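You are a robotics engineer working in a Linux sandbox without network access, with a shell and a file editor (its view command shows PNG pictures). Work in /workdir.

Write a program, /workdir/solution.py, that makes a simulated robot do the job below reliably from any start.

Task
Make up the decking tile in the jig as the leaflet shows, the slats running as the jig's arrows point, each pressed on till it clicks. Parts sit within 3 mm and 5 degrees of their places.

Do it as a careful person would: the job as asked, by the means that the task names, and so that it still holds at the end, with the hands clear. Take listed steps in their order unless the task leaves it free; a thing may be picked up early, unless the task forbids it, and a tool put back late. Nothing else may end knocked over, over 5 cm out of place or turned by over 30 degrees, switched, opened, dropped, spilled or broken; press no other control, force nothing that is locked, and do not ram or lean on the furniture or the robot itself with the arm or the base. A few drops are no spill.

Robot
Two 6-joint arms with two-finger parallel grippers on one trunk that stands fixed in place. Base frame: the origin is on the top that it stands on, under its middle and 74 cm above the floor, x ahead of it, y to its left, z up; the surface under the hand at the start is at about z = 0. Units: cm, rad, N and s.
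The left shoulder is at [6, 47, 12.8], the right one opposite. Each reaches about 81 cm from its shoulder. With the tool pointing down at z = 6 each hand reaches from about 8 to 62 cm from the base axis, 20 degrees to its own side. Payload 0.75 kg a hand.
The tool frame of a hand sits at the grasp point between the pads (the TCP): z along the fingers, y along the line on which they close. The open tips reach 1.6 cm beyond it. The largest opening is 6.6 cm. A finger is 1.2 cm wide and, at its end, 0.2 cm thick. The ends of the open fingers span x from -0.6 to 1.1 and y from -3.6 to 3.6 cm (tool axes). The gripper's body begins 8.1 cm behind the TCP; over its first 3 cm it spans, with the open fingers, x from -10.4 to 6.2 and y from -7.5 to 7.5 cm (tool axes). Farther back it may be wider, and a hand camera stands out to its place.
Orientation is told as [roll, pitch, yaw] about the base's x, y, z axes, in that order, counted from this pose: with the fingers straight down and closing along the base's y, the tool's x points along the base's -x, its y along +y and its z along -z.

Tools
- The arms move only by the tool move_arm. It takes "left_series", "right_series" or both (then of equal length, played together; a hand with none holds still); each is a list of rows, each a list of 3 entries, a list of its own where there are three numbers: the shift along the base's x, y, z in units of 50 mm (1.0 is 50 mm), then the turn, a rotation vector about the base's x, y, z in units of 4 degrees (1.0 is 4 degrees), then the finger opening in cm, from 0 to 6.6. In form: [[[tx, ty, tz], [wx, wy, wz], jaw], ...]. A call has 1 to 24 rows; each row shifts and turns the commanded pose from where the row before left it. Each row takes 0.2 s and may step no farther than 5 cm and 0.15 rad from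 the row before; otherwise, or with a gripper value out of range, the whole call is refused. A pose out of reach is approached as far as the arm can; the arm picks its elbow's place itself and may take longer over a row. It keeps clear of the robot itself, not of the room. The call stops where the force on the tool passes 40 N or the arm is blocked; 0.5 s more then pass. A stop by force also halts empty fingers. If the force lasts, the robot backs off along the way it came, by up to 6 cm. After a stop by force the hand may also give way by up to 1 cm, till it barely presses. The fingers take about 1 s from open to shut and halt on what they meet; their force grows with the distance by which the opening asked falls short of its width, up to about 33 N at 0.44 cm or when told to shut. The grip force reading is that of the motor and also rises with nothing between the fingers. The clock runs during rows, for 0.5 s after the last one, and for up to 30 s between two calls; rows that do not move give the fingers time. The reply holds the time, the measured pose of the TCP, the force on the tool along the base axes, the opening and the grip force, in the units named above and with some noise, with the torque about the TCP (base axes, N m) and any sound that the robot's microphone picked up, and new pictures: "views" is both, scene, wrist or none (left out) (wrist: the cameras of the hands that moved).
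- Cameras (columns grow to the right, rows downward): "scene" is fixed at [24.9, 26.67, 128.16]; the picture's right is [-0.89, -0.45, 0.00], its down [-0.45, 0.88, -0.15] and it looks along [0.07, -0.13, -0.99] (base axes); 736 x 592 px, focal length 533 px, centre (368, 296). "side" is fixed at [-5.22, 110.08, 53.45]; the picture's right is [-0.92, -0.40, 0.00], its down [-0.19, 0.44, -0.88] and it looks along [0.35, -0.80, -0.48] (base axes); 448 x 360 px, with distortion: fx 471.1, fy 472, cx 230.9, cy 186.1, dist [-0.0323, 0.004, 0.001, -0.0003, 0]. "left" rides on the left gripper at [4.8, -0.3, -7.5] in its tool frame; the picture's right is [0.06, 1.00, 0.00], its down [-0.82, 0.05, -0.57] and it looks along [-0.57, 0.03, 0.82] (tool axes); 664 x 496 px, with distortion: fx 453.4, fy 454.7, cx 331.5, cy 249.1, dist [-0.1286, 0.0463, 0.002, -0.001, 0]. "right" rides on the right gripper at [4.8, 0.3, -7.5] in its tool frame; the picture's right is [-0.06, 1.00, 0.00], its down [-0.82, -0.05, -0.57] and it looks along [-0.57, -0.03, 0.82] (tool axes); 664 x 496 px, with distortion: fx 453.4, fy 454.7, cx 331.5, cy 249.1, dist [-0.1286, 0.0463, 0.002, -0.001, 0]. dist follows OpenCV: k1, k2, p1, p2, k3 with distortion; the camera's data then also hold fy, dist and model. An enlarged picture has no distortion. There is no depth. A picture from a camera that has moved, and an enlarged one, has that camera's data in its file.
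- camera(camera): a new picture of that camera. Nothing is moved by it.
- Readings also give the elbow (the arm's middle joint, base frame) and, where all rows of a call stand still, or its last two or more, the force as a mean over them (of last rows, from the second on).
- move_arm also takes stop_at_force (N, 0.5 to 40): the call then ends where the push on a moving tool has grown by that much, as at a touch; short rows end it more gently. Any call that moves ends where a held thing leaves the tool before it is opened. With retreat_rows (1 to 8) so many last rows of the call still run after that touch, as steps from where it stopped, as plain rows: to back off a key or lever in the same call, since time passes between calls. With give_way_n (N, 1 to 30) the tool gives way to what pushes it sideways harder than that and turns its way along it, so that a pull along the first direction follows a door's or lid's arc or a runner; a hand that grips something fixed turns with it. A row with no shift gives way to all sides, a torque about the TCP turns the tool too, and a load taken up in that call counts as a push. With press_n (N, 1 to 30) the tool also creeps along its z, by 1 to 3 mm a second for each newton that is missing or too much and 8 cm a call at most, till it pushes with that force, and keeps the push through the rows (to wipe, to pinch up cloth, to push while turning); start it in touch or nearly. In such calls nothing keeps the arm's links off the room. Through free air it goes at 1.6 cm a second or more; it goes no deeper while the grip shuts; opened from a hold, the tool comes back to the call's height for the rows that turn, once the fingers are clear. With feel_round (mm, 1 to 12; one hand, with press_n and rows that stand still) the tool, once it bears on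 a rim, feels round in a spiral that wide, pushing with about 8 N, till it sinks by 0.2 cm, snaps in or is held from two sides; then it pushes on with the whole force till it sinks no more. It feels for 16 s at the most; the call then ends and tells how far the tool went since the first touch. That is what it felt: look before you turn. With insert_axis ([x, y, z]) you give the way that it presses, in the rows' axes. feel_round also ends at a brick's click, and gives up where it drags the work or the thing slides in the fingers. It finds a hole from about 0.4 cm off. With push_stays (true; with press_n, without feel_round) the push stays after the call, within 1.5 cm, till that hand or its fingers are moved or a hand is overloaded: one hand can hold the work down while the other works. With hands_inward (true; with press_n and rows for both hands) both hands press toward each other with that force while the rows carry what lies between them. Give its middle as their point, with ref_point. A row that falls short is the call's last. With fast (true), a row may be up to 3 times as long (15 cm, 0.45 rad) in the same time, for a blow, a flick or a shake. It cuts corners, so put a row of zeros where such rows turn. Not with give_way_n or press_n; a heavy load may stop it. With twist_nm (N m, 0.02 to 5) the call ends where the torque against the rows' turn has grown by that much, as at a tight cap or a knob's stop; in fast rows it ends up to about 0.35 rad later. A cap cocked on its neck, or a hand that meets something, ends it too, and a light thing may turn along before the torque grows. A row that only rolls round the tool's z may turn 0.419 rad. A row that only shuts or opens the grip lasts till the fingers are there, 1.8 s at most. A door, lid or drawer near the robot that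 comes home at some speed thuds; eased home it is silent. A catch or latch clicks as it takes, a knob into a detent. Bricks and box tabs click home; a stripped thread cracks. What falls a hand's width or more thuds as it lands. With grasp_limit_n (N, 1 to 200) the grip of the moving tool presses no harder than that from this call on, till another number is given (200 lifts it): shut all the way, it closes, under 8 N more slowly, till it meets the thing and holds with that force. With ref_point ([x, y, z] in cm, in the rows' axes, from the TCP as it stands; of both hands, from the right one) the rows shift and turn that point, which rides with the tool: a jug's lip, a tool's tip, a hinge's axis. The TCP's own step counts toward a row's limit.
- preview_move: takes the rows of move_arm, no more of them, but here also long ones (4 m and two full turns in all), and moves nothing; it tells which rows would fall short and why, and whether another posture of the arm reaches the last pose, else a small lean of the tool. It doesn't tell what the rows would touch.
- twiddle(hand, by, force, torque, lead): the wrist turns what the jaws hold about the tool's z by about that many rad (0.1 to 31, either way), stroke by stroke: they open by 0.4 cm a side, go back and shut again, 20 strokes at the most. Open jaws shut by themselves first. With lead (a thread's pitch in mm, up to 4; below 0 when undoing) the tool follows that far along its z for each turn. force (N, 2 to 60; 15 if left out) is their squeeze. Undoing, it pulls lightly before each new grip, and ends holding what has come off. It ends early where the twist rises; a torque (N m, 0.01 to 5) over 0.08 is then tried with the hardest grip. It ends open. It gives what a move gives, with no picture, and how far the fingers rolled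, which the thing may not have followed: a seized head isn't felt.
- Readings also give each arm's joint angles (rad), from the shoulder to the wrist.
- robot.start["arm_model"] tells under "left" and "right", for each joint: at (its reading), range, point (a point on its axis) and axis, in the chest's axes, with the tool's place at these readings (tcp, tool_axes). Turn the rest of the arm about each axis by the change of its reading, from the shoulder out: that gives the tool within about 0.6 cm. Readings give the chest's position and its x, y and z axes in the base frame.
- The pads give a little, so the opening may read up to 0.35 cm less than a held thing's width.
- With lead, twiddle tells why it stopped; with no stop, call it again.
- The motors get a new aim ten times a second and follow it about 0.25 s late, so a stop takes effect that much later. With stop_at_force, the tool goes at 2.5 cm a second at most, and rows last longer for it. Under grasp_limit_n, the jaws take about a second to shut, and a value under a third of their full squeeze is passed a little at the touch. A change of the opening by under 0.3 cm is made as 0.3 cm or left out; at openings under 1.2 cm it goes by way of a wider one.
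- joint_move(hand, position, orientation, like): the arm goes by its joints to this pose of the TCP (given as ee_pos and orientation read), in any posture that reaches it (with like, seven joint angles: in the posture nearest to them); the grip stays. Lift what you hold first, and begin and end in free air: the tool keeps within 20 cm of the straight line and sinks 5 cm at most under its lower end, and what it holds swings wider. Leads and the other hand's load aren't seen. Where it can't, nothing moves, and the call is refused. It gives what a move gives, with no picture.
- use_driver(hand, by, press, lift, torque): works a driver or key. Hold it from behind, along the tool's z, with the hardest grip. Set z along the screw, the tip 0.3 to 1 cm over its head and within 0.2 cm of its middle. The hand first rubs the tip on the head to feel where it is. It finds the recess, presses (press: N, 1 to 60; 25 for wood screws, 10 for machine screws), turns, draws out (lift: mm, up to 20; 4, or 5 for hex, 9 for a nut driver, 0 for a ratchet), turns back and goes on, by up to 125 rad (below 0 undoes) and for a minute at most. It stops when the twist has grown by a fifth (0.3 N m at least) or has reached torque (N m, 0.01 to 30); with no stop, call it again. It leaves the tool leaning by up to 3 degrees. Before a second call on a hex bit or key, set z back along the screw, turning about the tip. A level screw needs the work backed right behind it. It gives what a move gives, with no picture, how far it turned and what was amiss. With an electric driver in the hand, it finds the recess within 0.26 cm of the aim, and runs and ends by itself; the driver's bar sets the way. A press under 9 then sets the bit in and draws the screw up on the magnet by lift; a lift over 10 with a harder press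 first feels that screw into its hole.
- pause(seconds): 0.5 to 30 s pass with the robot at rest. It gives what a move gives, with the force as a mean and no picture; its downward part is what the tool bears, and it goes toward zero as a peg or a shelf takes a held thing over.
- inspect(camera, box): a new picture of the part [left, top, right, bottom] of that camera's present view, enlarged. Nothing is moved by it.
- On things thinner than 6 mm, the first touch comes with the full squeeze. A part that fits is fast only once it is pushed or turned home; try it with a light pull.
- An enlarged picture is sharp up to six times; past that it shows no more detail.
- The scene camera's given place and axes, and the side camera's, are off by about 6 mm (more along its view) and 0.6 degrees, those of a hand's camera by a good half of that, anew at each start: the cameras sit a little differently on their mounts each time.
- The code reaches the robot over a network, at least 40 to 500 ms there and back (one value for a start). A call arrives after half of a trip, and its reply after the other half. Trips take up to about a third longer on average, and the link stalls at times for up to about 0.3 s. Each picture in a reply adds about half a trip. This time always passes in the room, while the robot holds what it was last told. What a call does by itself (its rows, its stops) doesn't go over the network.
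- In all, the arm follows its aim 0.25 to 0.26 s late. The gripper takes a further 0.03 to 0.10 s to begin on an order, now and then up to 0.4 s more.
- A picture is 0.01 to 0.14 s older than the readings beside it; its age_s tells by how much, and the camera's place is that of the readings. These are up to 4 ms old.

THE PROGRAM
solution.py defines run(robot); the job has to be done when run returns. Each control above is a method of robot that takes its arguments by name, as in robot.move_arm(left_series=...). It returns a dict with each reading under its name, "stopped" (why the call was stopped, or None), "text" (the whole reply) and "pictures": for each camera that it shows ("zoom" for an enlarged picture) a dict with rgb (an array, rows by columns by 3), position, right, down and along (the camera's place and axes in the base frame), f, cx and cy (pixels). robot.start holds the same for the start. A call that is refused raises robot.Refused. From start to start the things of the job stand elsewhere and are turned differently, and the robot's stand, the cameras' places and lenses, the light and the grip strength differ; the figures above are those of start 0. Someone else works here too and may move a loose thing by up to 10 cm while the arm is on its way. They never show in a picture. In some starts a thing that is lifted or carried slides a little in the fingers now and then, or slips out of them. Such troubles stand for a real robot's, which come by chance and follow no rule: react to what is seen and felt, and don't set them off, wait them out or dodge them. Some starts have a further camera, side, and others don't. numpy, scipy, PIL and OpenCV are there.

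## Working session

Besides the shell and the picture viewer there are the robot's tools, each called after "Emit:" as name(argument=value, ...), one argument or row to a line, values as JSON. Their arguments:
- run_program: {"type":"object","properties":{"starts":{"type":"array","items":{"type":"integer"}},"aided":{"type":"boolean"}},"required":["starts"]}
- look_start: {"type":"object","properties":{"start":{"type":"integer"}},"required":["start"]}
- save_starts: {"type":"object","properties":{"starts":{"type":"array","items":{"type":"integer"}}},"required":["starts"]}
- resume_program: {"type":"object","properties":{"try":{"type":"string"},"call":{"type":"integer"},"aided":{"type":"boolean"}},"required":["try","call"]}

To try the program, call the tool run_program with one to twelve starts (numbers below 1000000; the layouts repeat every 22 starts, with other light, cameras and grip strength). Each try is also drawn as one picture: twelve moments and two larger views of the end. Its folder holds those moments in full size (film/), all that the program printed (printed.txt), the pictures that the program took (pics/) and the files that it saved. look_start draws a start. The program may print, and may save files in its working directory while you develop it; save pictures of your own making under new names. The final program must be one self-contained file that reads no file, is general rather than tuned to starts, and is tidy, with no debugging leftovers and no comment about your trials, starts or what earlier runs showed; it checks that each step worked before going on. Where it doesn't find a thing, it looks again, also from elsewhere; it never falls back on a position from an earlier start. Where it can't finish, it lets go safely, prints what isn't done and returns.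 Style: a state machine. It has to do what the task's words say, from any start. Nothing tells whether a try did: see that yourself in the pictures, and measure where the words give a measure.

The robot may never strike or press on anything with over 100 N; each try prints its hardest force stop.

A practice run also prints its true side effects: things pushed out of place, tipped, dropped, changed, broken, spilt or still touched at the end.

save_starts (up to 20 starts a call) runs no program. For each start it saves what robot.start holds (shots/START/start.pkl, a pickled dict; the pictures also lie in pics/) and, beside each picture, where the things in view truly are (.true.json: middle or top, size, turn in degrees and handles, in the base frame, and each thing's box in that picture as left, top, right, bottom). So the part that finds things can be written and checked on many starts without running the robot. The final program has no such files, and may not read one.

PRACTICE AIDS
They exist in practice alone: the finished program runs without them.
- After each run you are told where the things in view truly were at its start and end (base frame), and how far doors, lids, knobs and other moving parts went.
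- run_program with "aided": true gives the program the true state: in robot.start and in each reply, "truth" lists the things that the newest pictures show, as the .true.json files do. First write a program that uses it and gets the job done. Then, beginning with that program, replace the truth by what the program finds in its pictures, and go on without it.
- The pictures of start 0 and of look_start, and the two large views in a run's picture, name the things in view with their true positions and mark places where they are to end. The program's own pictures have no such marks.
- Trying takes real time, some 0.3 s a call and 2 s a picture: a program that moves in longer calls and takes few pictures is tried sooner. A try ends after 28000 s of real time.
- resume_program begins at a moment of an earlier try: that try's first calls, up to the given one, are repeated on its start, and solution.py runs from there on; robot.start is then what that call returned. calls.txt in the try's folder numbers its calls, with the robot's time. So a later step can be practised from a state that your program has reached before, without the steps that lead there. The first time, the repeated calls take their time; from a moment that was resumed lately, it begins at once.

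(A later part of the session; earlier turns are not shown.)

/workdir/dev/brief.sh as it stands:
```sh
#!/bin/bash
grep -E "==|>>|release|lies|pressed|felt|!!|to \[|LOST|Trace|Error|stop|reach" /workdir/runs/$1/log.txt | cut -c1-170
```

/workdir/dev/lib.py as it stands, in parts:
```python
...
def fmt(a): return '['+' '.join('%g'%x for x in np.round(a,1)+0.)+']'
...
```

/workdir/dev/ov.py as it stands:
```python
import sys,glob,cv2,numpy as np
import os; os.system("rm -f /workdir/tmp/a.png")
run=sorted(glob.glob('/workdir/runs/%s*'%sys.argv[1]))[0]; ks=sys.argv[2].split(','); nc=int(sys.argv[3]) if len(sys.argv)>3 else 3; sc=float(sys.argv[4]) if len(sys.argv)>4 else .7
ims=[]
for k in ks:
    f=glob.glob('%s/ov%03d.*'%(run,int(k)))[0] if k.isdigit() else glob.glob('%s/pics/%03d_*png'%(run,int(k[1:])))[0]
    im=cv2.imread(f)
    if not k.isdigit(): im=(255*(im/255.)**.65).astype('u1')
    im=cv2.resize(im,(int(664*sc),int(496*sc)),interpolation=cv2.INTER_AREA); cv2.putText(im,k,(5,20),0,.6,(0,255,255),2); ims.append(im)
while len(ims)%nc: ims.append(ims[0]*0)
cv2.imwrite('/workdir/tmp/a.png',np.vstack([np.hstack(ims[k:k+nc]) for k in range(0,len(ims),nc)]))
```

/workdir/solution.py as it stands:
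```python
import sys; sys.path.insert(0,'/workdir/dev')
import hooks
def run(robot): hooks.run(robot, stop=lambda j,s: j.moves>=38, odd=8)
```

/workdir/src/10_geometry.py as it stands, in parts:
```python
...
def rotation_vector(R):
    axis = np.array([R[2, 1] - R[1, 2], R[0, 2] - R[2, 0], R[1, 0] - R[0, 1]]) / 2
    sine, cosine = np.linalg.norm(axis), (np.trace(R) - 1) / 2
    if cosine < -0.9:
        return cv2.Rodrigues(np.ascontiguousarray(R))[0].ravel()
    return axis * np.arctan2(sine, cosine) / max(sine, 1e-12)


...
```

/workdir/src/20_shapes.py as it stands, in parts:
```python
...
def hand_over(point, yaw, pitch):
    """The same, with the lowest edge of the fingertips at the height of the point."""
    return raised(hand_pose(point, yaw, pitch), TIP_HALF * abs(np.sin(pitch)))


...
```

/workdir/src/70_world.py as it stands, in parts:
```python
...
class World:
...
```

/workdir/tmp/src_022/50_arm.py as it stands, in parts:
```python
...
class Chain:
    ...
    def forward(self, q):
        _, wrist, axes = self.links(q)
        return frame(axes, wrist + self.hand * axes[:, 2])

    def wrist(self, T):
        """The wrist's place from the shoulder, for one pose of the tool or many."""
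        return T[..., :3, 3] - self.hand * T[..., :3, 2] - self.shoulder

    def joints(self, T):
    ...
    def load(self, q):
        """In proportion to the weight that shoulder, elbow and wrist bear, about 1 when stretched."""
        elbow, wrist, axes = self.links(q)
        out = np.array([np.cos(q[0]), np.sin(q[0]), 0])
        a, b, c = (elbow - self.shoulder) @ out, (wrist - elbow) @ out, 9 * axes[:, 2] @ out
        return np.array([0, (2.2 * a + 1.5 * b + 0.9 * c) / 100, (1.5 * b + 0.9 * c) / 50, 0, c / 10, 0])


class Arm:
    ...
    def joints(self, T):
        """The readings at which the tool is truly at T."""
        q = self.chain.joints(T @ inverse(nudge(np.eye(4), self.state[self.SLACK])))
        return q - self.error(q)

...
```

View /workdir/tmp/a.png

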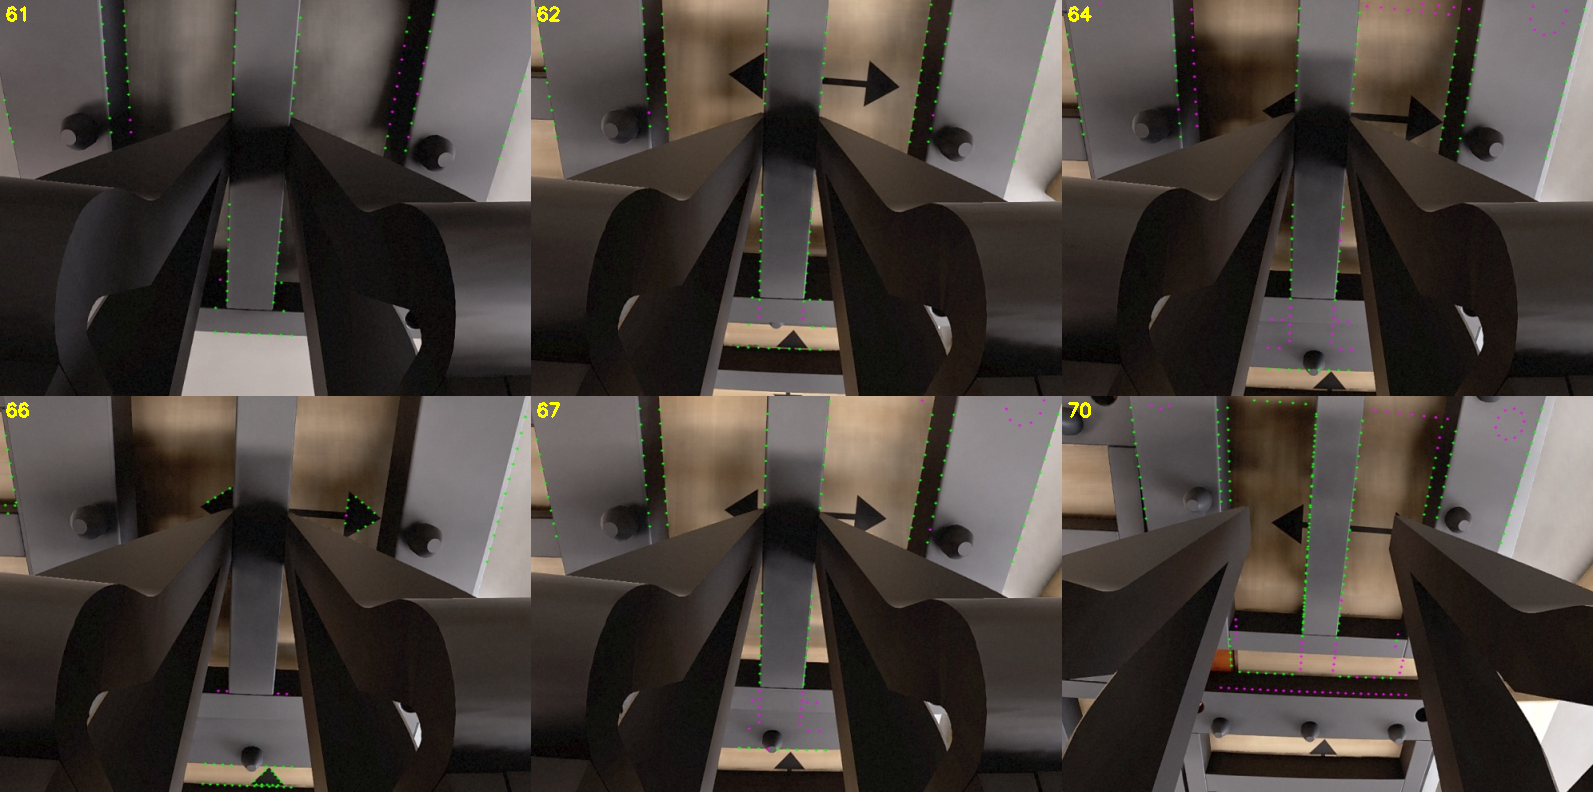

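```bash
cd /workdir; for r in runs/024_start*; do awk -v R=$r '/^SEAT|^SET_DOWN/{s=1} /^CHECK|^SURVEY|^PLAN/{s=0} s&&/ov[0-9]+ #[0-9]+ +(mat|pale|dark|joiner)[0-9]+  /{ split($0,a,"["); split(a[2],b," "); if (b[1]^2>6.25||b[2]^2>6.25||b[3]^2>6.25) {print R, $0; f=1}} /release at/{if(f) print "      ", substr($0,1,75); f=0}' $r/log.txt; done | sed 's/runs\/024_//' | cut -c1-120 | head -120
```

```text
start1     ov100 #213  pale7  1.00 [0.1 -0.1 -2.9 -0.2 -0.3 0]
           release at [0 0.5 7.7 0.3 -0.7 -0.2] TRUE[1 1 7 0] F [1.6, -0.1, -5.2] 
start1     ov143 #326  dark15  1.00 [0.6 0.1 -6.1 -0.5 -2.3 -0.3]
           release at [0.4 0.2 11.1 -0.3 0.8 0.1] TRUE[2 1 10 0] F [-3.8, 5.2, -1.
start1     ov151 #347  dark14  1.00 [-0.3 0 -3.8 0.1 0 -0.3]
           release at [1.1 0 1.1 0.1 0 -0.5]  F [-1.5, 2.2, 2.7] held 3.49
start1     ov180 #433  dark13  1.00 [-2.4 0.3 3 -0.5 -0.5 0.1]
start1     ov182 #434  dark13  1.00 [2 -0.4 -2.9 0.2 0 -0.2]
           release at [1.2 0.4 9.9 0.4 0 0] TRUE[3 0 9 0] F [-11.1, 8.9, -1.9] hel
start1     ov189 #450  dark13  0.72 [2.8 0 -3.1 1.2 1.1 -0.3]
           release at [-0.1 0.1 11 0.1 -0.4 -0.2] TRUE[1 1 10 0] F [7.9, -10.0, -2
start11     ov38 #77  mat3  0.86 [0.2 -0.3 -6 -0.4 -0.7 0]
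           release at [1.5 1.3 0.1 -0.1 -0.3 -0.3]  F [0.7, -1.2, -2.7] held 1.29
start11     ov160 #361  dark16  1.00 [-0.5 0 -4.6 0 0.8 0]
           release at [-0.8 -0.1 10.9 -0.7 -0.4 -0.2] TRUE[0 1 11 0] F [8.2, 12.4,
start14     ov84 #166  pale5  0.92 [-0.3 0.1 -5 0.3 -0.2 -0.1]
           release at [0.1 -0.1 7.6 0.7 -0.4 -0.3] TRUE[1 0 8 0] F [-9.2, -7.8, -1
start14     ov164 #333  dark13  0.94 [3.9 0 0.4 0 -0.2 0]
start14     ov166 #335  dark13  0.98 [-5 -0.2 0.3 -0.6 -0.2 0]
           release at [0.5 0.1 11.3 0.4 -0.5 0.2] TRUE[2 0 11 0] F [5.3, 6.9, -2.3
start14     ov184 #377  dark9  0.88 [-12.1 -0.1 -0.2 -0.4 0.6 0.1]
start14     ov186 #379  dark9  0.93 [3.6 0.3 0 1.3 -0.4 0]
           release at [1.8 -0.1 11.2 -0.2 -0.2 0.2] TRUE[-5 0 11 0] F [5.2, 10.9, 
start16     ov71 #145  pale5  1.00 [-0.2 0 -2.8 0 -0.1 0]
           release at [0.1 0.4 9.3 -0.3 0 -0.1] TRUE[1 1 9 0] F [-3.1, -4.0, -0.6]
start16     ov136 #323  dark13  0.85 [8.6 -0.1 0.1 0.2 -0.4 0]
start16     ov138 #327  dark13  1.00 [-8.5 0.1 -0.4 0.1 0.1 0]
           release at [0.8 0.5 11.6 0.7 -0.4 0.2] TRUE[1 1 11 0] F [-2.6, -4.3, 1.
start18     ov34 #53  mat2  0.83 [-0.1 0.2 -6.9 -1.6 0 -0.1]
           release at [-0.4 0 0.9 0.1 0.3 -0.1]  F [-1.3, 0.3, -1.2] held 1.3
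start18     ov65 #137  mat3  0.75 [0.2 -3.5 0 -0.4 0.6 0.3]
start18     ov67 #139  mat3  0.96 [0 13.8 0.2 0.1 0.5 0]
           release at [-8.7 -1.5 0.7 0.4 -0.3 -0.6]  F [0.0, 0.1, -4.6] held 1.3
start18     ov83 #179  pale6  0.96 [-1 -0.1 -4.7 -0.1 -0.3 0.1]
           release at [-0.4 -0.7 8.6 0.6 -0.8 0.1] TRUE[1 0 8 0] F [4.4, 6.7, -2.2
start18     ov138 #319  dark12  0.97 [-0.1 -0.1 -4.8 -0.2 0.7 0]
           release at [0 0.4 11.9 -1 -0.2 0] TRUE[0 1 12 0] F [5.8, 10.3, -1.7] he
start18     ov147 #343  dark15  1.00 [0 0.1 -3.2 0.5 0.2 0]
           release at [0.1 0.6 12.3 -0.3 -0.7 0] TRUE[1 1 11 0] F [2.9, 8.3, -3.0]
start18     ov189 #471  dark16  0.94 [10.3 0.2 0.8 0.1 0.5 0]
start18     ov191 #474  dark16  0.86 [-9.5 0.1 2 -0.9 0.8 -0.1]
           release at [0.9 -0.9 9.8 -0.1 -0.1 0] TRUE[0.7 -1 8 1] F [1.0, -1.0, -6
start19     ov60 #114  mat4  0.78 [0.2 -3.2 0 -0.2 0.6 -0.1]
start19     ov62 #116  mat4  0.79 [0 3.3 0 0.1 -0.1 0]
           release at [-0.9 -1.4 0.5 -0.4 0.6 0]  F [-0.3, 0.1, 2.4] held 1.29
start19     ov189 #430  dark16  0.97 [2.6 0.7 3.2 -0.1 0.3 0]
           release at [0.4 -0.2 10.6 -0.6 0 0.4] TRUE[2 0 9 0] F [-2.7, 4.3, -0.1]
start4     ov39 #68  mat2  0.83 [-0.3 -0.7 -4.2 0.5 0.4 -0.2]
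           release at [-0.8 1.4 2 0.3 0.1 -0.7]  F [-3.0, 4.6, -3.0] held 1.29
start4     ov68 #131  pale5  1.00 [-1.3 -0.2 -4 -0.2 -1.1 0.2]
           release at [0.6 -1.4 7.6 -0.6 0.4 -0.1] TRUE[0 -1 8 -1] F [3.9, 9.3, -2
start4     ov100 #253  pale6  0.96 [-1.6 -0.1 -5.2 0.6 -4.1 -0.5]
           release at [-0.1 -2.6 1.4 -0.3 -0.1 0]  F [-0.1, -1.1, 2.7] held 3.51
start4     ov148 #373  dark14  0.92 [-5.9 -0.3 1.4 0.3 0.4 0.1]
start4     ov150 #375  dark14  0.96 [5.2 0 -0.4 -0.3 -0.9 -0.2]
           release at [-0.1 -0.3 10.9 0.6 -0.5 -0.1] TRUE[-2 -1 11 0] F [2.8, -3.4
start4     ov159 #411  dark15  0.94 [3.4 0.3 0.5 0.2 -1.8 0.6]
start4     ov161 #413  dark15  0.96 [-5.3 0 0.9 -0.2 1.8 -0.4]
           release at [-0.4 -0.2 11.5 0 0.3 0] TRUE[1 0 11 0] F [8.1, -8.1, -2.3] 
start4     ov184 #488  dark12  0.90 [12.2 -0.3 -1.9 0.2 -0.6 0.2]
           release at [2 0 12.2 -0.7 -0.5 -0.1] TRUE[-10 -0.1 11 0] F [-3.2, 1.7, 
start4     ov194 #505  dark12  0.90 [4 -0.3 1.4 -0.1 0 -0.1]
start4     ov196 #507  dark12  0.94 [-5.7 -0.1 0.4 0.1 0.3 0]
           release at [0.5 0.8 11.8 -0.2 0 -0.4] TRUE[-13 0.5 12 -1] F [6.8, -4.2,
start4     ov203 #523  dark12  0.85 [11.4 0.4 4.6 0.1 0 0.1]
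start4     ov205 #525  dark12  0.85 [-6.8 0.1 1.9 -0.3 -1.5 0.1]
           release at [0.8 0.4 9.1 0.1 -0.3 0] TRUE[-23 -1.9 7 0] F [-7.2, 5.2, 0.
start4     ov214 #562  dark12  1.00 [-0.1 0.5 -2.8 0.3 3.2 -0.4]
           release at [0.7 -0.2 11.5 -0.4 0.2 0] TRUE[-1 1 13 0] F [12.3, -7.2, -1
start5     ov62 #117  mat4  0.75 [0.1 9.3 0.4 0.6 -0.4 -0.1]
start5     ov64 #126  mat4  0.53 [0.1 6.4 -0.8 -4.6 -0.5 0.2]
start5     ov66 #134  mat4  0.41 [0.1 6.4 -0.7 -4 -0.9 -0.1]
           release at [-0.5 0.3 4.9 0.3 0.4 -1.5]  F [6.7, -7.8, 4.4] held 1.32
start5     ov74 #151  mat4  0.71 [0 4.1 -0.7 -1.4 0.4 0.3]
start5     ov78 #160  mat4  0.63 [0.2 14.3 -1.5 -4.4 -1.3 0.1]
           release at [6.9 0.7 3.8 0.1 0.9 -0.4]  F [3.0, -0.4, -1.1] held 1.32
start5     ov85 #176  mat4  0.62 [1.6 3.3 0.2 -1.7 0.4 -0.4]
start5     ov87 #178  mat4  0.60 [0.1 3.5 0.2 0.8 0.1 -0.5]
           release at [-6.9 1 1.9 2.4 2.2 0]  F [11.6, -9.6, 5.8] held 1.32
start5     ov96 #195  mat4  0.57 [0 4.5 0.1 0.2 -0.2 0.1]
           release at [-4 0.6 4.6 0.5 0.8 0.2]  F [1.8, -1.3, -4.8] held 1.29
start5     ov110 #226  mat4  0.55 [0 8 -0.2 -0.1 -0.2 0]
start5     ov112 #235  mat4  0.61 [0.1 3.6 0 -3.3 -0.4 -0.2]
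           release at [-2.1 0.6 5.5 0.2 0.7 -0.5]  F [-10.1, 15.0, -0.8] held 1.32
start6     ov52 #111  mat3  0.87 [0 -0.3 -3.5 0.1 0.8 0.1]
           release at [-1.4 1.4 1.1 0.2 0.6 -0.2]  F [2.7, -2.7, 0.4] held 1.3
start6     ov90 #194  pale7  0.98 [1.5 0.3 -6.6 -0.2 1 -0.2]
           release at [1 -0.7 0.3 -0.1 -0.1 0.1]  F [0.3, 1.9, 2.5] held 3.48
start6     ov115 #271  dark10  0.95 [0.2 -0.7 -3.7 0.1 -0.3 -0.1]
start6     ov117 #273  dark10  0.99 [2.9 0 -0.9 -0.6 1.7 0.3]
           release at [0.5 0.3 11.6 -0.3 -0.4 -0.4] TRUE[-4 1 14 -1] F [-5.4, -8.1
start6     ov145 #361  dark12  0.97 [3.3 0 1.7 0.4 0.7 -0.2]
           release at [0.4 -0.5 11.9 -0.8 0.6 -0.2]  F [-3.3, 4.8, -1.7] held 3.51
start6     ov162 #401  dark15  0.99 [3.8 -0.2 0.6 -0.2 1.7 0.1]
           release at [-0.7 -0.7 11.3 0 -0.1 -0.3] TRUE[1 0 11 -1] F [-6.3, 5.6, -
start6     ov172 #437  dark14  0.98 [2.7 -0.2 1.6 0 0 0.1]
           release at [0.3 -1 11.8 -0.4 -1.2 0.1] TRUE[0 -1 11 0] F [6.1, -5.4, -2
start8     ov62 #127  mat4  0.93 [0.1 10.6 -5.5 2 -0.3 0.3]
start8     ov64 #129  mat4  0.30 [0.1 9.5 0.6 0 -0.8 -0.1]
start8     ov67 #136  mat4  0.50 [0.1 7.1 -1.1 -4.2 -0.2 -0.2]
           release at [-2.9 1 4.1 0.5 1.2 -0.1]  F [-2.1, 1.3, 1.8] held 1.32
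start8     ov77 #153  mat4  0.77 [0 -12.2 0.1 -0.2 0 0]
           release at [-0.9 1.3 2.9 0.4 0.6 -0.7]  F [-8.5, 11.3, -0.3] held 1.32
start8     ov84 #170  mat4  0.78 [0.6 4.7 -0.2 -1 0.2 0]
start8     ov86 #172  mat4  0.59 [0 4.4 0 0.2 0.1 0.1]
           release at [4.6 -1.8 3.5 0.9 0.5 0.2]  F [1.6, -0.3, -0.4] held 1.32
start8     ov95 #188  mat4  0.58 [0 4 0.2 1.1 0.2 -0.1]
           release at [-0.2 -1.8 2.9 2 1.8 -1.3]  F [4.6, -7.0, 3.8] held 1.32
start8     ov102 #207  mat4  0.68 [-1 2.6 0.2 -1.1 0.2 0.1]
           release at [-3.9 1.1 4.2 2 2.6 0]  F [-0.6, 3.0, -4.3] held 1.32
```

```bash
cd /workdir; sed -n '/ov183 /,/ov190 /p' runs/024_start4/log.txt | cut -c1-140;  sed -n '/ov183 /,/ov191 /p' runs/024_start14/log.txt | cut -c1-140
```

```text
    ov183 #484  dark12  1.00 [0.7 0.2 0 0 0.1 0.1]
    in hand [1.1 0.5 0.4 0.3 -0.5 -0.2]
CARRY #485 t=987 call=911 sim=1241
    to [43.7 20.3 2.9 179.7 0.1]
SEAT #488 t=999 call=922 sim=1257
    ov184 #488  dark12  0.90 [12.2 -0.3 -1.9 0.2 -0.6 0.2]
    ov185 #488  jig  0.99 [-0.1 -0.2 -0.3 0.1 -0.1 0]
    settle 0.4 in 1 [-0.2 0 0.6 -0.3 0.8 -0.2]
    ov186 #490  dark12  0.89 [-1.3 0.3 -1.4 -0.1 1.6 0.3]
    ov187 #490  dark12 tight 0.00 [0.3 0.1 -0.2 0 0.2 0.1]
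    ov188 #490  jig  0.75 [0 0 0.2 0.1 0 -0.1]
    settle 2.5 in 4 [2 0 0.7 -0.7 -0.5 -0.1]
    release at [2 0 12.2 -0.7 -0.5 -0.1] TRUE[-10 -0.1 11 0] F [-3.2, 1.7, 1.0] held 3.48 mat [0.7 -1.1 -0.1]
    grip 5.0 -> 5.0
CHECK #496 t=1008 call=931 sim=1268
    ov189 #496  jig  0.89 [0.2 -0.1 0.1 0 0 0.1]
    ov190 #496  dark12  0.89 [2.7 0.4 4.7 -0.4 -0.7 -0.1]
    ov183 #375  dark9  1.00 [0.1 -0.1 -1 0.1 0.1 0]
    in hand [1 0 -1.3 0.4 0.1 0]
CARRY #376 t=774 call=713 sim=917
    to [27.5 -3.5 2.9 90 0.2]
SEAT #377 t=777 call=716 sim=920
    ov184 #377  dark9  0.88 [-12.1 -0.1 -0.2 -0.4 0.6 0.1]
    ov185 #377  jig  0.97 [0.7 1 -0.6 0.2 -0.2 -0.1]
    settle 0.6 in 1 [-1.2 1 -0.1 -0.4 0.1 0.1]
    ov186 #379  dark9  0.93 [3.6 0.3 0 1.3 -0.4 0]
    ov187 #379  jig  0.92 [0.1 0 -0.1 -0.1 0 0]
    settle 2.2 in 4 [-1.8 0 -0.3 0.2 0.2 0.2]
    release at [1.8 -0.1 11.2 -0.2 -0.2 0.2] TRUE[-5 0 11 0] F [5.2, 10.9, -2.2] held 3.5 mat [-0.3 0.1 0]
    grip 5.0 -> 4.99
CHECK #385 t=788 call=726 sim=930
    ov188 #385  jig  0.95 [0.1 0.3 0.2 -0.1 0 0]
    ov189 #385  dark9  0.99 [-0.4 -0.1 6.1 -0.3 -0.2 0.1]
    lies [0.4 0.1 7.6 0.3 0.2 0.1] TRUE[-5 0 7 0] NOT
  !! CHECK -> PLAN
PLAN #385 t=788 call=726 sim=930
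  == dark9 [27.5 -3.5 3.6 90.1 0.5] right pitch 0 off [0 0 0.8] PERCHED
APPROACH #385 t=790 call=726 sim=930
    ov190 #387  jig  0.87 [1.1 0.5 -0.4 0 -0.2 0]
    ov191 #387  dark9  0.99 [5.1 0.1 0.1 0.2 0.5 0]
```

```bash
cd /workdir; python dev/ov.py 024_start4 183,184,186 3 0.8; cp tmp/a.png tmp/b.png;  python dev/ov.py 024_start14 183,184,189 3 0.8; python -c "
import cv2,numpy as np
cv2.imwrite('tmp/a.png',np.vstack([cv2.imread('tmp/b.png'),cv2.imread('tmp/a.png')]))"
```

```text
(no output)
```

View /workdir/tmp/a.png

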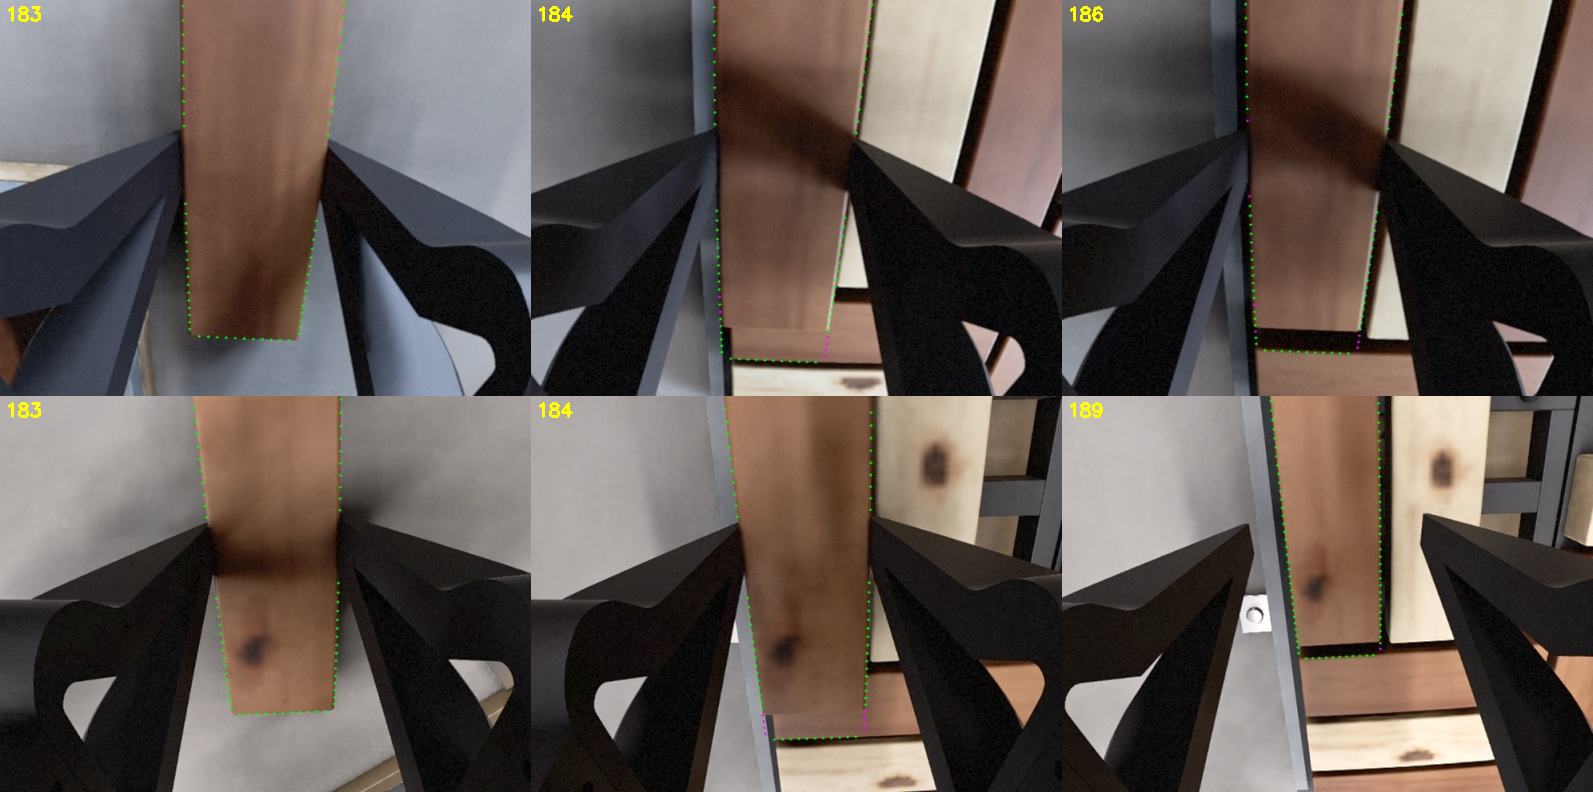

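```bash
cd /workdir; dev/brief.sh 024_start19 | grep -vE "release|lies|pressed|felt|to \[[0-9. -]*\]$" | cut -c1-150 | tail -50; dev/brief.sh 024_start19 | grep ">>" | head -20; grep -n "stopped" runs/024_start19/log.txt | head; cat shots/19/pics/*scene*.true.json | python -c "
import json,sys
d=json.load(sys.stdin); d=d['things'] if isinstance(d,dict) else d
for t in d: print(t['name'],t.get('centre'),t.get('yaw'))"
```

```text
  == joiner0 [52.2 37.9 0 0.1 0] left pitch 0 off [0 0 0.1] 
  == mat1 [26.2 35.6 0 94.7 0] left pitch 0 off [0 0 0.3] 
  == mat2 [49.5 50.8 0 8.6 0] left pitch 0 off [0 0 0.3] 
  == mat3 [23.4 55 0 40.9 0] left pitch 0 off [0 0 0.3] 
  == mat4 [4.3 29.2 0 69.6 0] left pitch 20 off [0 0 0.5] 
  == pale5 [29.5 -10.6 0 92 0] right pitch 0 off [0 0 0.4] 
  == pale6 [36.6 -12.6 0 73.9 0] right pitch 10 off [0 0 0.4] 
  == pale8 [19.6 -33.4 0 82.2 0] right pitch 0 off [0 0 0.4] 
  == pale8 [30.2 -9.8 0 135.1 0] left pitch -20 off [0 0 0.5] 
    #203 stopped in row 5 (left hand): the force on the tool passed its limit at 40 N (the readings are from after the stop) heard: snap
  == pale7 [50.2 -22.4 0 177.8 0] right pitch -30 off [-1.5 0 0.6] 
  == dark10 [25.7 -28.3 0 88.6 0] right pitch 0 off [0 0 0.8] 
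  == dark11 [30.8 -35 0 81.4 0] right pitch 10 off [0 0 0.8] 
  == dark12 [39.2 -32.7 0 89.1 0] right pitch 20 off [0 0 0.9] 
  == dark13 [54.2 -32.3 0 88.5 0] right pitch 0 off [0 0 0.8] 
  == dark13 [30.2 -10 0 135.2 0] left pitch 20 off [0 0 0.9] 
  == dark15 [16.6 -10.7 0 106.6 0] right pitch -10 off [0 0 0.8] 
  == dark15 [30.2 -9.8 0 135.1 0] left pitch 20 off [0 0 0.9] 
  == dark14 [62.3 -28 0 90.4 0] right pitch 20 off [0 0 0.9] 
  == dark14 [30.3 -10.1 0 134.9 0] left pitch 20 off [0 0 0.9] 
  == dark16 [3.6 -11.9 0 -1.6 0] right pitch -38 off [0 0 1.1] 
  == dark16 [30.1 -9.8 0 -44.5 0] left pitch 20 off [0 0 0.9] 
    #447  right hand out of reach, approached as far as the arm can: row 22 (row 22: the arm would meet the robot's body; short by 0.6 cm and 0.035 ra
    #454  right hand out of reach, approached as far as the arm can: row 22 (row 22: the arm would meet the robot's body; short by 0.5 cm and 0.035 ra
    #461  right hand out of reach, approached as far as the arm can: row 22 (row 22: the arm would meet the robot's body; short by 1.0 cm and 0.052 ra
    #468  right hand out of reach, approached as far as the arm can: row 22 (row 22: the arm would meet the robot's body; short by 0.4 cm and 0.017 ra
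    #475  right hand out of reach, approached as far as the arm can: row 22 (row 22: the arm would meet the robot's body; short by 0.8 cm and 0.052 ra
    #482  right hand out of reach, approached as far as the arm can: row 22 (row 22: the arm would meet the robot's body; short by 1.0 cm and 0.052 ra
    #489  right hand out of reach, approached as far as the arm can: row 22 (row 22: the arm would meet the robot's body; short by 0.6 cm and 0.035 ra
    #496  right hand out of reach, approached as far as the arm can: row 22 (row 22: the arm would meet the robot's body; short by 0.3 cm and 0.017 ra
    #503  right hand out of reach, approached as far as the arm can: row 22 (row 22: the arm would meet the robot's body; short by 0.6 cm and 0.035 ra
    #510  right hand out of reach, approached as far as the arm can: row 22 (row 22: the arm would meet the robot's body; short by 1.1 cm and 0.052 ra
    #517  right hand out of reach, approached as far as the arm can: row 22 (row 22: the arm would meet the robot's body; short by 0.4 cm and 0.017 ra
    #524  right hand out of reach, approached as far as the arm can: row 22 (row 22: the arm would meet the robot's body; short by 0.8 cm and 0.052 ra
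    #531  right hand out of reach, approached as far as the arm can: row 22 (row 22: the arm would meet the robot's body; short by 0.5 cm and 0.035 ra
    #538  right hand out of reach, approached as far as the arm can: row 22 (row 22: the arm would meet the robot's body; short by 0.5 cm and 0.035 ra
    #545  right hand out of reach, approached as far as the arm can: row 22 (row 22: the arm would meet the robot's body; short by 1.0 cm and 0.052 ra
    #552  right hand out of reach, approached as far as the arm can: row 22 (row 22: the arm would meet the robot's body; short by 0.7 cm and 0.035 ra
  >> push [-0.2 25.8 0 53.6 0] left pitch -38 yaw -165 from [0.2 22 1.1] to [6.7 26.8 1.1]
  >> push [-1.8 -23.8 0 104.9 0] right pitch -52 yaw 180 from [-5.7 -29.5 1.4] to [2.4 -27.4 1.4]
  >> push [-1.8 -23.8 0 104.9 0] right pitch -52 yaw 180 from [-5.2 -29.4 1.4] to [2.4 -27.4 1.4]
  >> push [-1.8 -23.8 0 104.9 0] right pitch -52 yaw 180 from [-5.4 -29.5 1.4] to [2.4 -27.4 1.4]
  >> push [-1.8 -23.8 0 104.9 0] right pitch -52 yaw 180 from [-5.7 -29.5 1.4] to [2.4 -27.4 1.4]
  >> push [-1.8 -23.8 0 104.9 0] right pitch -52 yaw 180 from [-5.2 -29.4 1.4] to [2.4 -27.4 1.4]
  >> push [-1.8 -23.8 0 104.9 0] right pitch -52 yaw 180 from [-5.4 -29.5 1.4] to [2.4 -27.4 1.4]
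  >> push [-1.8 -23.8 0 104.9 0] right pitch -52 yaw 180 from [-5.7 -29.5 1.4] to [2.4 -27.4 1.4]
  >> push [-1.8 -23.8 0 104.9 0] right pitch -52 yaw 180 from [-5.2 -29.4 1.4] to [2.4 -27.4 1.4]
  >> push [-1.8 -23.8 0 104.9 0] right pitch -52 yaw 180 from [-5.4 -29.5 1.4] to [2.4 -27.4 1.4]
  >> push [-1.8 -23.8 0 104.9 0] right pitch -52 yaw 180 from [-5.7 -29.5 1.4] to [2.4 -27.4 1.4]
  >> push [-1.8 -23.8 0 104.9 0] right pitch -52 yaw 180 from [-5.2 -29.4 1.4] to [2.4 -27.4 1.4]
  >> push [-1.8 -23.8 0 104.9 0] right pitch -52 yaw 180 from [-5.4 -29.5 1.4] to [2.4 -27.4 1.4]
  >> push [-1.8 -23.8 0 104.9 0] right pitch -52 yaw 180 from [-5.7 -29.5 1.4] to [2.4 -27.4 1.4]
  >> push [-1.8 -23.8 0 104.9 0] right pitch -52 yaw 180 from [-5.2 -29.4 1.4] to [2.4 -27.4 1.4]
  >> push [-1.8 -23.8 0 104.9 0] right pitch -52 yaw 180 from [-5.4 -29.5 1.4] to [2.4 -27.4 1.4]
  >> push [-1.8 -23.8 0 104.9 0] right pitch -52 yaw 180 from [-5.7 -29.5 1.4] to [2.4 -27.4 1.4]
271:    #203 stopped in row 5 (left hand): the force on the tool passed its limit at 40 N (the readings are from after the stop) heard: snap
corner joiner [51.7, 37.6, 0.9] 0.0
tile mat [23.0, 54.7, 1.1] -139.0
tile mat [-0.5, 25.9, 1.1] 53.0
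tile mat [25.8, 35.5, 1.1] -86.0
tile mat [48.9, 50.4, 1.1] 8.0
dark slat [3.2, -11.8, 0.9] -2.0
pale slat [19.1, -33.3, 0.9] -98.0
dark slat [25.2, -28.1, 0.9] -92.0
dark slat [61.5, -28.0, 0.9] 90.0
pale slat [36.0, -12.5, 0.9] -106.0
dark slat [-2.2, -23.6, 0.9] -75.0
dark slat [16.2, -10.7, 0.9] -74.0
pale slat [49.6, -22.4, 0.9] -2.0
dark slat [32.4, -29.0, 0.9] -99.0
dark slat [53.5, -32.2, 0.9] -92.0
pale slat [29.0, -10.5, 0.9] -88.0
```

```bash
cd /workdir; cat tmp/strokes.py; python - <<'E'
import pickle,cv2,glob
f=sorted(glob.glob('runs/024_start19/pics/*scene*png'))
print(f[0],f[-1]); a,b=cv2.imread(f[1]),cv2.imread(f[-1])
import numpy as np
cv2.imwrite('tmp/a.png',np.hstack([a,b]))
E
```

```text
from plan import *
_p=Planner.pushes
def pushes(s,pose): s.last=list(_p(s,pose)); return s.last
Planner.pushes=pushes
for s in list(map(int,sys.argv[1:])) or range(20):
    w=setup(s); n=0
    for a in w.arms: a.q=a.joints(park(a))
    while w.places and n<60:
        n+=1; kind=min((p.kind for p in w.places),key=KINDS.index); places=[p for p in w.places if p.kind is kind]
        mk=lambda te:Planner(te,w.arms,kind,[p.pose for p in places],np.zeros((len(places),2)))
        te=w.terrain(); pl=mk(te)
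        opts=[(*pl.pick(p.pose,p.surcharge,True),p) for p in w.having('loose') if p.kind is kind]
        fin=[o for o in opts if np.isfinite(o[0])]
        if fin:
            if len(fin)==len(opts): fin=fin
            else: fin=fin[:]
            for o in sorted(fin,key=lambda o:o[0]):
                p=o[-1]; pc=[q for q in w.places if q.kind is kind][0]
                if getattr(p,'pushed',0) or o[0]>4: print('   L%d grip'%s,kind.name,fmt(show(p.pose)),'%.1f'%o[0],o[1].side,pitch(kind.grips[o[3]]))
                p.put(pc.pose,FIXED); w.fill(pc,p)
            continue
        p=opts[0][-1]; t=time.time(); pl=mk(w.terrain(without=[p])); st=pl.stroke(p.pose,te,.7); p.pushed=getattr(p,'pushed',0)+1
        if st is None or p.pushed>8:
            print('L%d FAIL'%s,kind.name,fmt(show(p.pose))); p.put(places[0].pose,FIXED); w.fill(places[0],p); continue
        a,A,B=st; v=(B-A)[:3,3]; L=np.linalg.norm(v); pts=apply(shifted(A,.7*v/L),finger_hull(0,np.arange(0,5,.25)))
        c=min([q for q in pl.last if q[2]@v/L>.999 and abs(q[3]+.7-L)<.01],key=lambda q:np.linalg.norm(pts-q[0],axis=1).min())
        bad='' if te.route(a,raised(A,2.6),np.r_[BODY_HULL,finger_hull(0)]) else 'NOROUTE'
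        print('L%d'%s,kind.name,fmt(show(p.pose)),'->',fmt(show(c[-1])),a.side,'pitch',pitch(A),'yaw',round(np.degrees(heading(A@frame(DOWN)))),'at',fmt(apply(inverse(p.pose),c[0])[:2]),'dir',fmt(v[:2]),'reach %.1f'%a.chain.margins(A)[0],'%.1fs'%(time.time()-t),bad,flush=True)
        p.put(c[-1],FIXED)
runs/024_start19/pics/000_scene.png runs/024_start19/pics/593_scene.png
```

View /workdir/tmp/a.png

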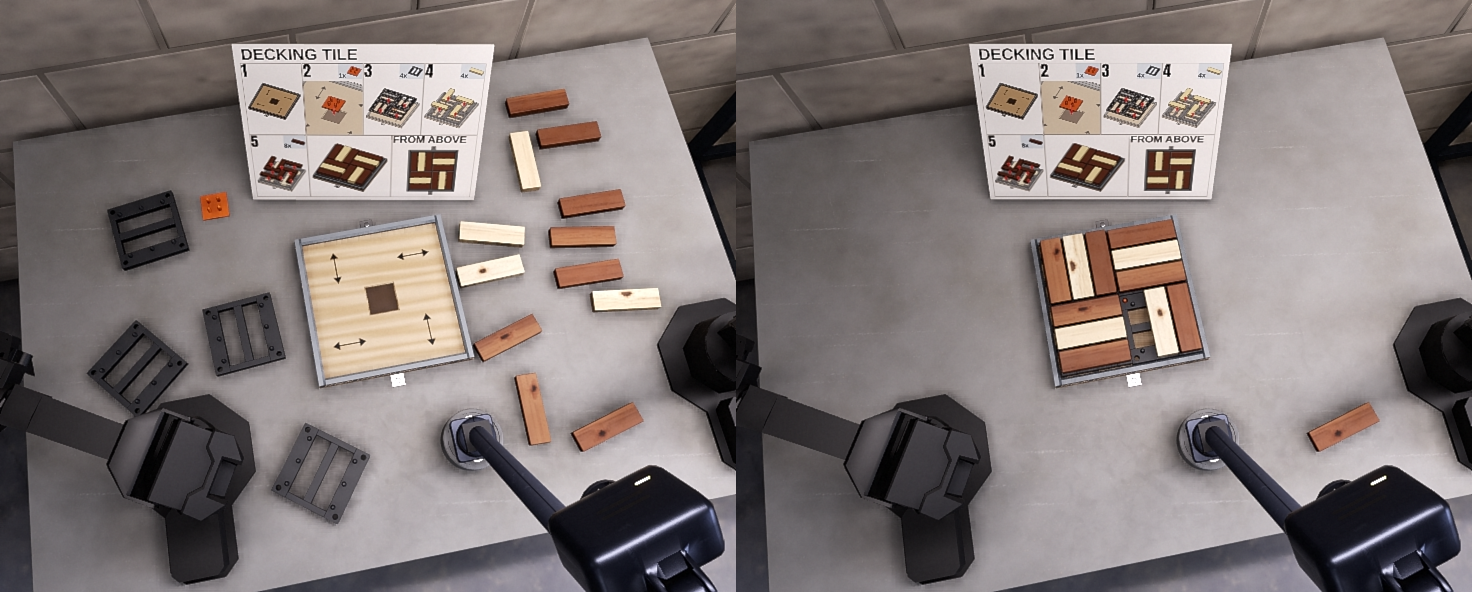

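```bash
cd /workdir; cat dev/prev.py; sed -n '445,450p' runs/024_start19/calls.txt | cut -c1-400; cat tmp/plan.py | head -30; python - <<'E'
import pickle
s=pickle.load(open('/workdir/shots/19/start.pkl','rb'))
print(s['arm_model']['right']['range'])
E
```

```text
import lib,re
from lib import *
def run(robot):
    w=World(robot)
    for arm in w.arms:
        ch=arm.chain
        for sgn in (-1,1):
          for rad,z in ((25,12),(45,6)):
            q1=ch.joints(hand_pose((*(ch.shoulder+rad*rot_z(sgn*1.0)[:,0])[:2],z),sgn*1.0))
            qs=[arm.q+(q1-arm.q)*t for t in np.linspace(0,1,7)[1:]]+[q1+np.r_[sgn*k*.04,0,0,0,0,0] for k in range(1,19)]
            rows=[]; A=ch.forward(arm.q)
            for q in qs:
                B=ch.forward(q); rows.append([list((B[:3,3]-A[:3,3])/5),list(np.degrees(rotation_vector(B[:3,:3]@A[:3,:3].T))/4),6.6]); A=B
            t=robot.preview_move(**{arm.side+'_series':rows})['text']
            m=re.search(r'\(row (\d+): (.*?); short by ([\d.]+) cm and ([\d.]+) rad',t)
            print(arm.side,sgn,rad,*( (round(qs[int(m[1])-1][0]-sgn*float(m[3])/rad,3),m[2],t[-120:] if rad==45 else '') if m else (t,)))
445 1104.1 s move_arm
446 1109.6 s move_arm
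447 1114.6 s move_arm
448 1117.8 s move_arm
449 1123.4 s move_arm
450 1128.9 s move_arm
from det import *
def setup(s):
    r=Fake(s); w=World(r); parts,J,L=pickle.load(open(f'/workdir/surv/w{s}.pkl','rb'))
    A=np.array([p[1][:2,3] for p in parts]); P=[];Q=[]
    for k,T in r.truth:
        i=np.linalg.norm(A-T[:2,3],axis=1).argmin(); P.append(A[i]); Q.append(T[:2,3])
    M=cv2.estimateAffinePartial2D(np.array(P),np.array(Q),ransacReprojThreshold=9)[0]
    fix=lambda T:level(*(M@np.r_[T[:2,3],1]),round(T[2,3],1),heading(T)+np.arctan2(M[1,0],M[0,0]))
    w.jig.state=fix(J); w.leaflet.state=fix(L); w.fixtures=[w.jig,w.leaflet]
    for p,(k,T) in zip(w.parts,parts): p.lies(fix(T),False)
    w.lay_out(ARROWS); return w
def pitch(G): return round(np.degrees(np.arccos(-G[2,2])))*(1 if (G[:3,2]@G[:3,0]*0+G[2,0])>0 else -1)
def park(a):
    w=np.sign(a.chain.shoulder[1])*np.radians(60); p=a.chain.shoulder+21*np.array([np.cos(w),np.sin(w),0]); return hand_pose((p[0],p[1],22),w)
if __name__=='__main__':
  for s in list(map(int,sys.argv[1:])) or range(20):
    w=setup(s); out=[]; t=time.time(); n=0
    for a in w.arms: a.q=a.joints(park(a))
    while w.places and n<60:
        n+=1; kind=min((p.kind for p in w.places),key=KINDS.index); places=[p for p in w.places if p.kind is kind]
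        te=w.terrain(); pl=Planner(te,w.arms,kind,[p.pose for p in places],np.zeros((len(places),2)))
        opts=[(*pl.pick(p.pose),p) for p in w.having('loose') if p.kind is kind]
        c,a,turn,g,p=min(opts,key=lambda o:o[0])
        if not np.isfinite(c):
            out.append('\n   !!%s%s'%(kind.name,show(p.pose)[[0,1,3]].round().tolist())); p.put(places[0].pose,FIXED); w.fill(places[0],p); continue
        G=kind.grips[g]; T=p.pose@turn@G; bad=''
        if te.route(a,T@frame(origin=(0,0,-3)),np.r_[BODY_HULL,finger_hull(5)]) is None: bad+='R1'
        i,D=pl.deliver(a,G,p.pose@turn,kind.awkward[g])[0]
        a.q=a.joints(raised(T,2.6))
        if te.route(a,raised(D@G,2.7),np.r_[BODY_HULL,finger_hull(4),apply(inverse(G),kind.underside)]) is None: bad+='R2'
[[-3.05433, 3.05433], [-1.81514, 1.22173], [0.0, 0.0], [0.03491, 3.10669], [-3.05433, 3.05433], [-1.8326, 2.19911], [-3.05433, 3.05433]]
```

```bash
cd /workdir; cat > dev/prev2.py <<'E'
import lib,re
from lib import *
def run(robot):
    w=World(robot); arm=w.arms[1]; ch=arm.chain
    def ask(T,label):
        q1=ch.joints(T); q0=q1.copy(); q0[0]=.9
        qs=[arm.q+(q0-arm.q)*t for t in np.linspace(0,1,7)[1:]]+[q0+(q1-q0)*t for t in np.linspace(0,1,13)[1:]]
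        rows=[]; A=ch.forward(arm.q)
        for q in qs:
            B=ch.forward(q); rows.append([list((B[:3,3]-A[:3,3])/5),list(np.degrees(rotation_vector(B[:3,:3]@A[:3,:3].T))/4),6.6]); A=B
        t=robot.preview_move(right_series=rows)['text']
        print(label,fmt(q1*100),'r %.0f'%np.hypot(*ch.wrist(T)[:2]),t.replace('right hand','')[-260:].replace('\n',' '))
    for yaw in (180,165,150):
        for p in (-52,-56):
            ask(hand_over((-5.5,-29.5,1.0),np.radians(yaw),np.radians(p)),'hook %d %d'%(yaw,p))
    ask(hand_over((-2,-24,2),np.radians(105),0),'vert')
    ask(hand_over((-2,-24,2),np.radians(-75),0),'vert')
    ask(hand_over((-5.5,-29.5,2),np.radians(105),0),'vert2')
    ask(hand_over((-5.5,-29.5,2),np.radians(-75),0),'vert2')
    ask(hand_over((-2,-24,1),np.radians(180),np.radians(-46)),'mid')
E
printf "import sys; sys.path.insert(0,'/workdir/dev')\nfrom prev2 import run\n" > solution.py
```

```text
(no output)
```

Emit:
run_program(
  starts=[19],
)

```text
start 19: the program ran to its end; ended at 2 s after 11 calls; force stops 0; side effects: none; picture: runs/025_start19/film.png
truly, at the start (base frame, cm): corner joiner middle [51.7, 37.6, 0.9], turned 0.0 degrees; tile mat middle [23.0, 54.7, 1.1], turned -139.0 degrees; tile mat middle [-0.5, 25.9, 1.1], turned 53.0 degrees; tile mat middle [25.8, 35.5, 1.1], turned -86.0 degrees; tile mat middle [48.9, 50.4, 1.1], turned 8.0 degrees; dark slat middle [3.2, -11.8, 0.9], turned -2.0 degrees; pale slat middle [19.1, -33.3, 0.9], turned -98.0 degrees; dark slat middle [25.2, -28.1, 0.9], turned -92.0 degrees; dark slat middle [61.5, -28.0, 0.9], turned 90.0 degrees; pale slat middle [36.0, -12.5, 0.9], turned -106.0 degrees; dark slat middle [-2.2, -23.6, 0.9], turned -75.0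 degrees; dark slat middle [16.2, -10.7, 0.9], turned -74.0 degrees; pale slat middle [49.6, -22.4, 0.9], turned -2.0 degrees; dark slat middle [32.4, -29.0, 0.9], turned -99.0 degrees; dark slat middle [53.5, -32.2, 0.9], turned -92.0 degrees; pale slat middle [29.0, -10.5, 0.9], turned -88.0 degrees
truly, at the end (base frame, cm): corner joiner middle [51.7, 37.6, 0.9], turned 0.0 degrees; tile mat middle [23.0, 54.7, 1.1], turned -139.0 degrees; tile mat middle [-0.5, 25.9, 1.1], turned 53.0 degrees; tile mat middle [25.8, 35.5, 1.1], turned -86.0 degrees; tile mat middle [48.9, 50.4, 1.1], turned 8.0 degrees; dark slat middle [3.2, -11.8, 0.9], turned -2.0 degrees; pale slat middle [19.1, -33.3, 0.9], turned -98.0 degrees; dark slat middle [25.2, -28.1, 0.9], turned -92.0 degrees; dark slat middle [61.5, -28.0, 0.9], turned 90.0 degrees; pale slat middle [36.0, -12.5, 0.9], turned -106.0 degrees; dark slat middle [-2.2, -23.6, 0.9], turned -75.0 degrees; dark slat middle [16.2, -10.7, 0.9], turned -74.0 degrees; pale slat middle [49.6, -22.4, 0.9], turned -2.0 degrees; dark slat middle [32.4, -29.0, 0.9], turned -99.0 degrees; dark slat middle [53.5, -32.2, 0.9], turned -92.0 degrees; pale slat middle [29.0, -10.5, 0.9], turned -88.0 degrees
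the robot's body; short by 0.6 cm and 0.035 rad; no clear posture reaches the last pose from here; it does with the tool turned by [-0.122, 0.192, 0.14] rad about the base axes)
hook 180 -56 [123.1 9.5 271.4 105.4 111.7 -279.2] r 19 short: row 6, 7, 8, 9, 10, 11, 12, 13, 14, 15, 16, 17, 18 (row 6: the arm would meet the robot's body; short by 0.3 cm and 0.017 rad; no clear posture reaches the last pose from here; it does with the tool turned by [-0.14, 0.0, 0.227] rad about the base axes)
hook 165 -52 [122.6 -7.1 286.7 124 98 -272.2] r 14  would fall short: row 6, 7, 8, 9, 10, 11, 12, 13, 14, 15, 16, 17, 18 (row 6: the arm would meet the robot's body; short by 2.0 cm and 0.122 rad; no clear posture reaches the last pose from here)
hook 165 -56 [116.2 1.2 286.8 126.2 103.7 -284] r 14 ort: row 6, 7, 8, 9, 10, 11, 12, 13, 14, 15, 16, 17, 18 (row 6: the arm would meet the robot's body; short by 2.5 cm and 0.157 rad; no clear posture reaches the last pose from here; it does with the tool turned by [-0.279, 0.07, 0.436] rad about the base axes)
hook 150 -52 [124.8 -19.3 301.2 151.2 88.4 -272.9] r 10  would fall short: row 6, 7, 8, 9, 10, 11, 12, 13, 14, 15, 16, 17, 18 (row 6: the arm would meet the robot's body; short by 2.1 cm and 0.105 rad; no clear posture reaches the last pose from here)
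hook 150 -56 [115.5 -7.7 302.3 154.5 96.9 -290.5] r 9  would fall short: row 6, 7, 8, 9, 10, 11, 12, 13, 14, 15, 16, 17, 18 (row 6: the arm would meet the robot's body; short by 2.9 cm and 0.157 rad; no clear posture reaches the last pose from here)
vert [190.5 -12.7 241.6 0 85.2 7.2] r 25  would fall short: row 12, 13, 14, 15, 16, 17, 18 (row 12: the arm would meet the robot's body; short by 1.3 cm and 0.052 rad; no clear posture reaches the last pose from here)
vert [190.7 -14.8 243.9 0 85 -306.8] r 24  would fall short: row 12, 13, 14, 15, 16, 17, 18 (row 12: the arm would meet the robot's body; short by 1.9 cm and 0.087 rad; no clear posture reaches the last pose from here)
vert2 [214.7 -23.8 252.9 0 85 31.5] r 21  would fall short: row 11, 12, 13, 14, 15, 16, 17, 18 (row 11: the arm would meet the robot's body; short by 1.5 cm and 0.07 rad; no clear posture reaches the last pose from here)
vert2 [215.7 -26 255 0 85.2 -281.7] r 21  would fall short: row 11, 12, 13, 14, 15, 16, 17, 18 (row 11: the arm would meet the robot's body; short by 2.1 cm and 0.105 rad; no clear posture reaches the last pose from here)
mid [126.4 8.6 250.8 89.7 107 -254] r 24 every row is in reach
```

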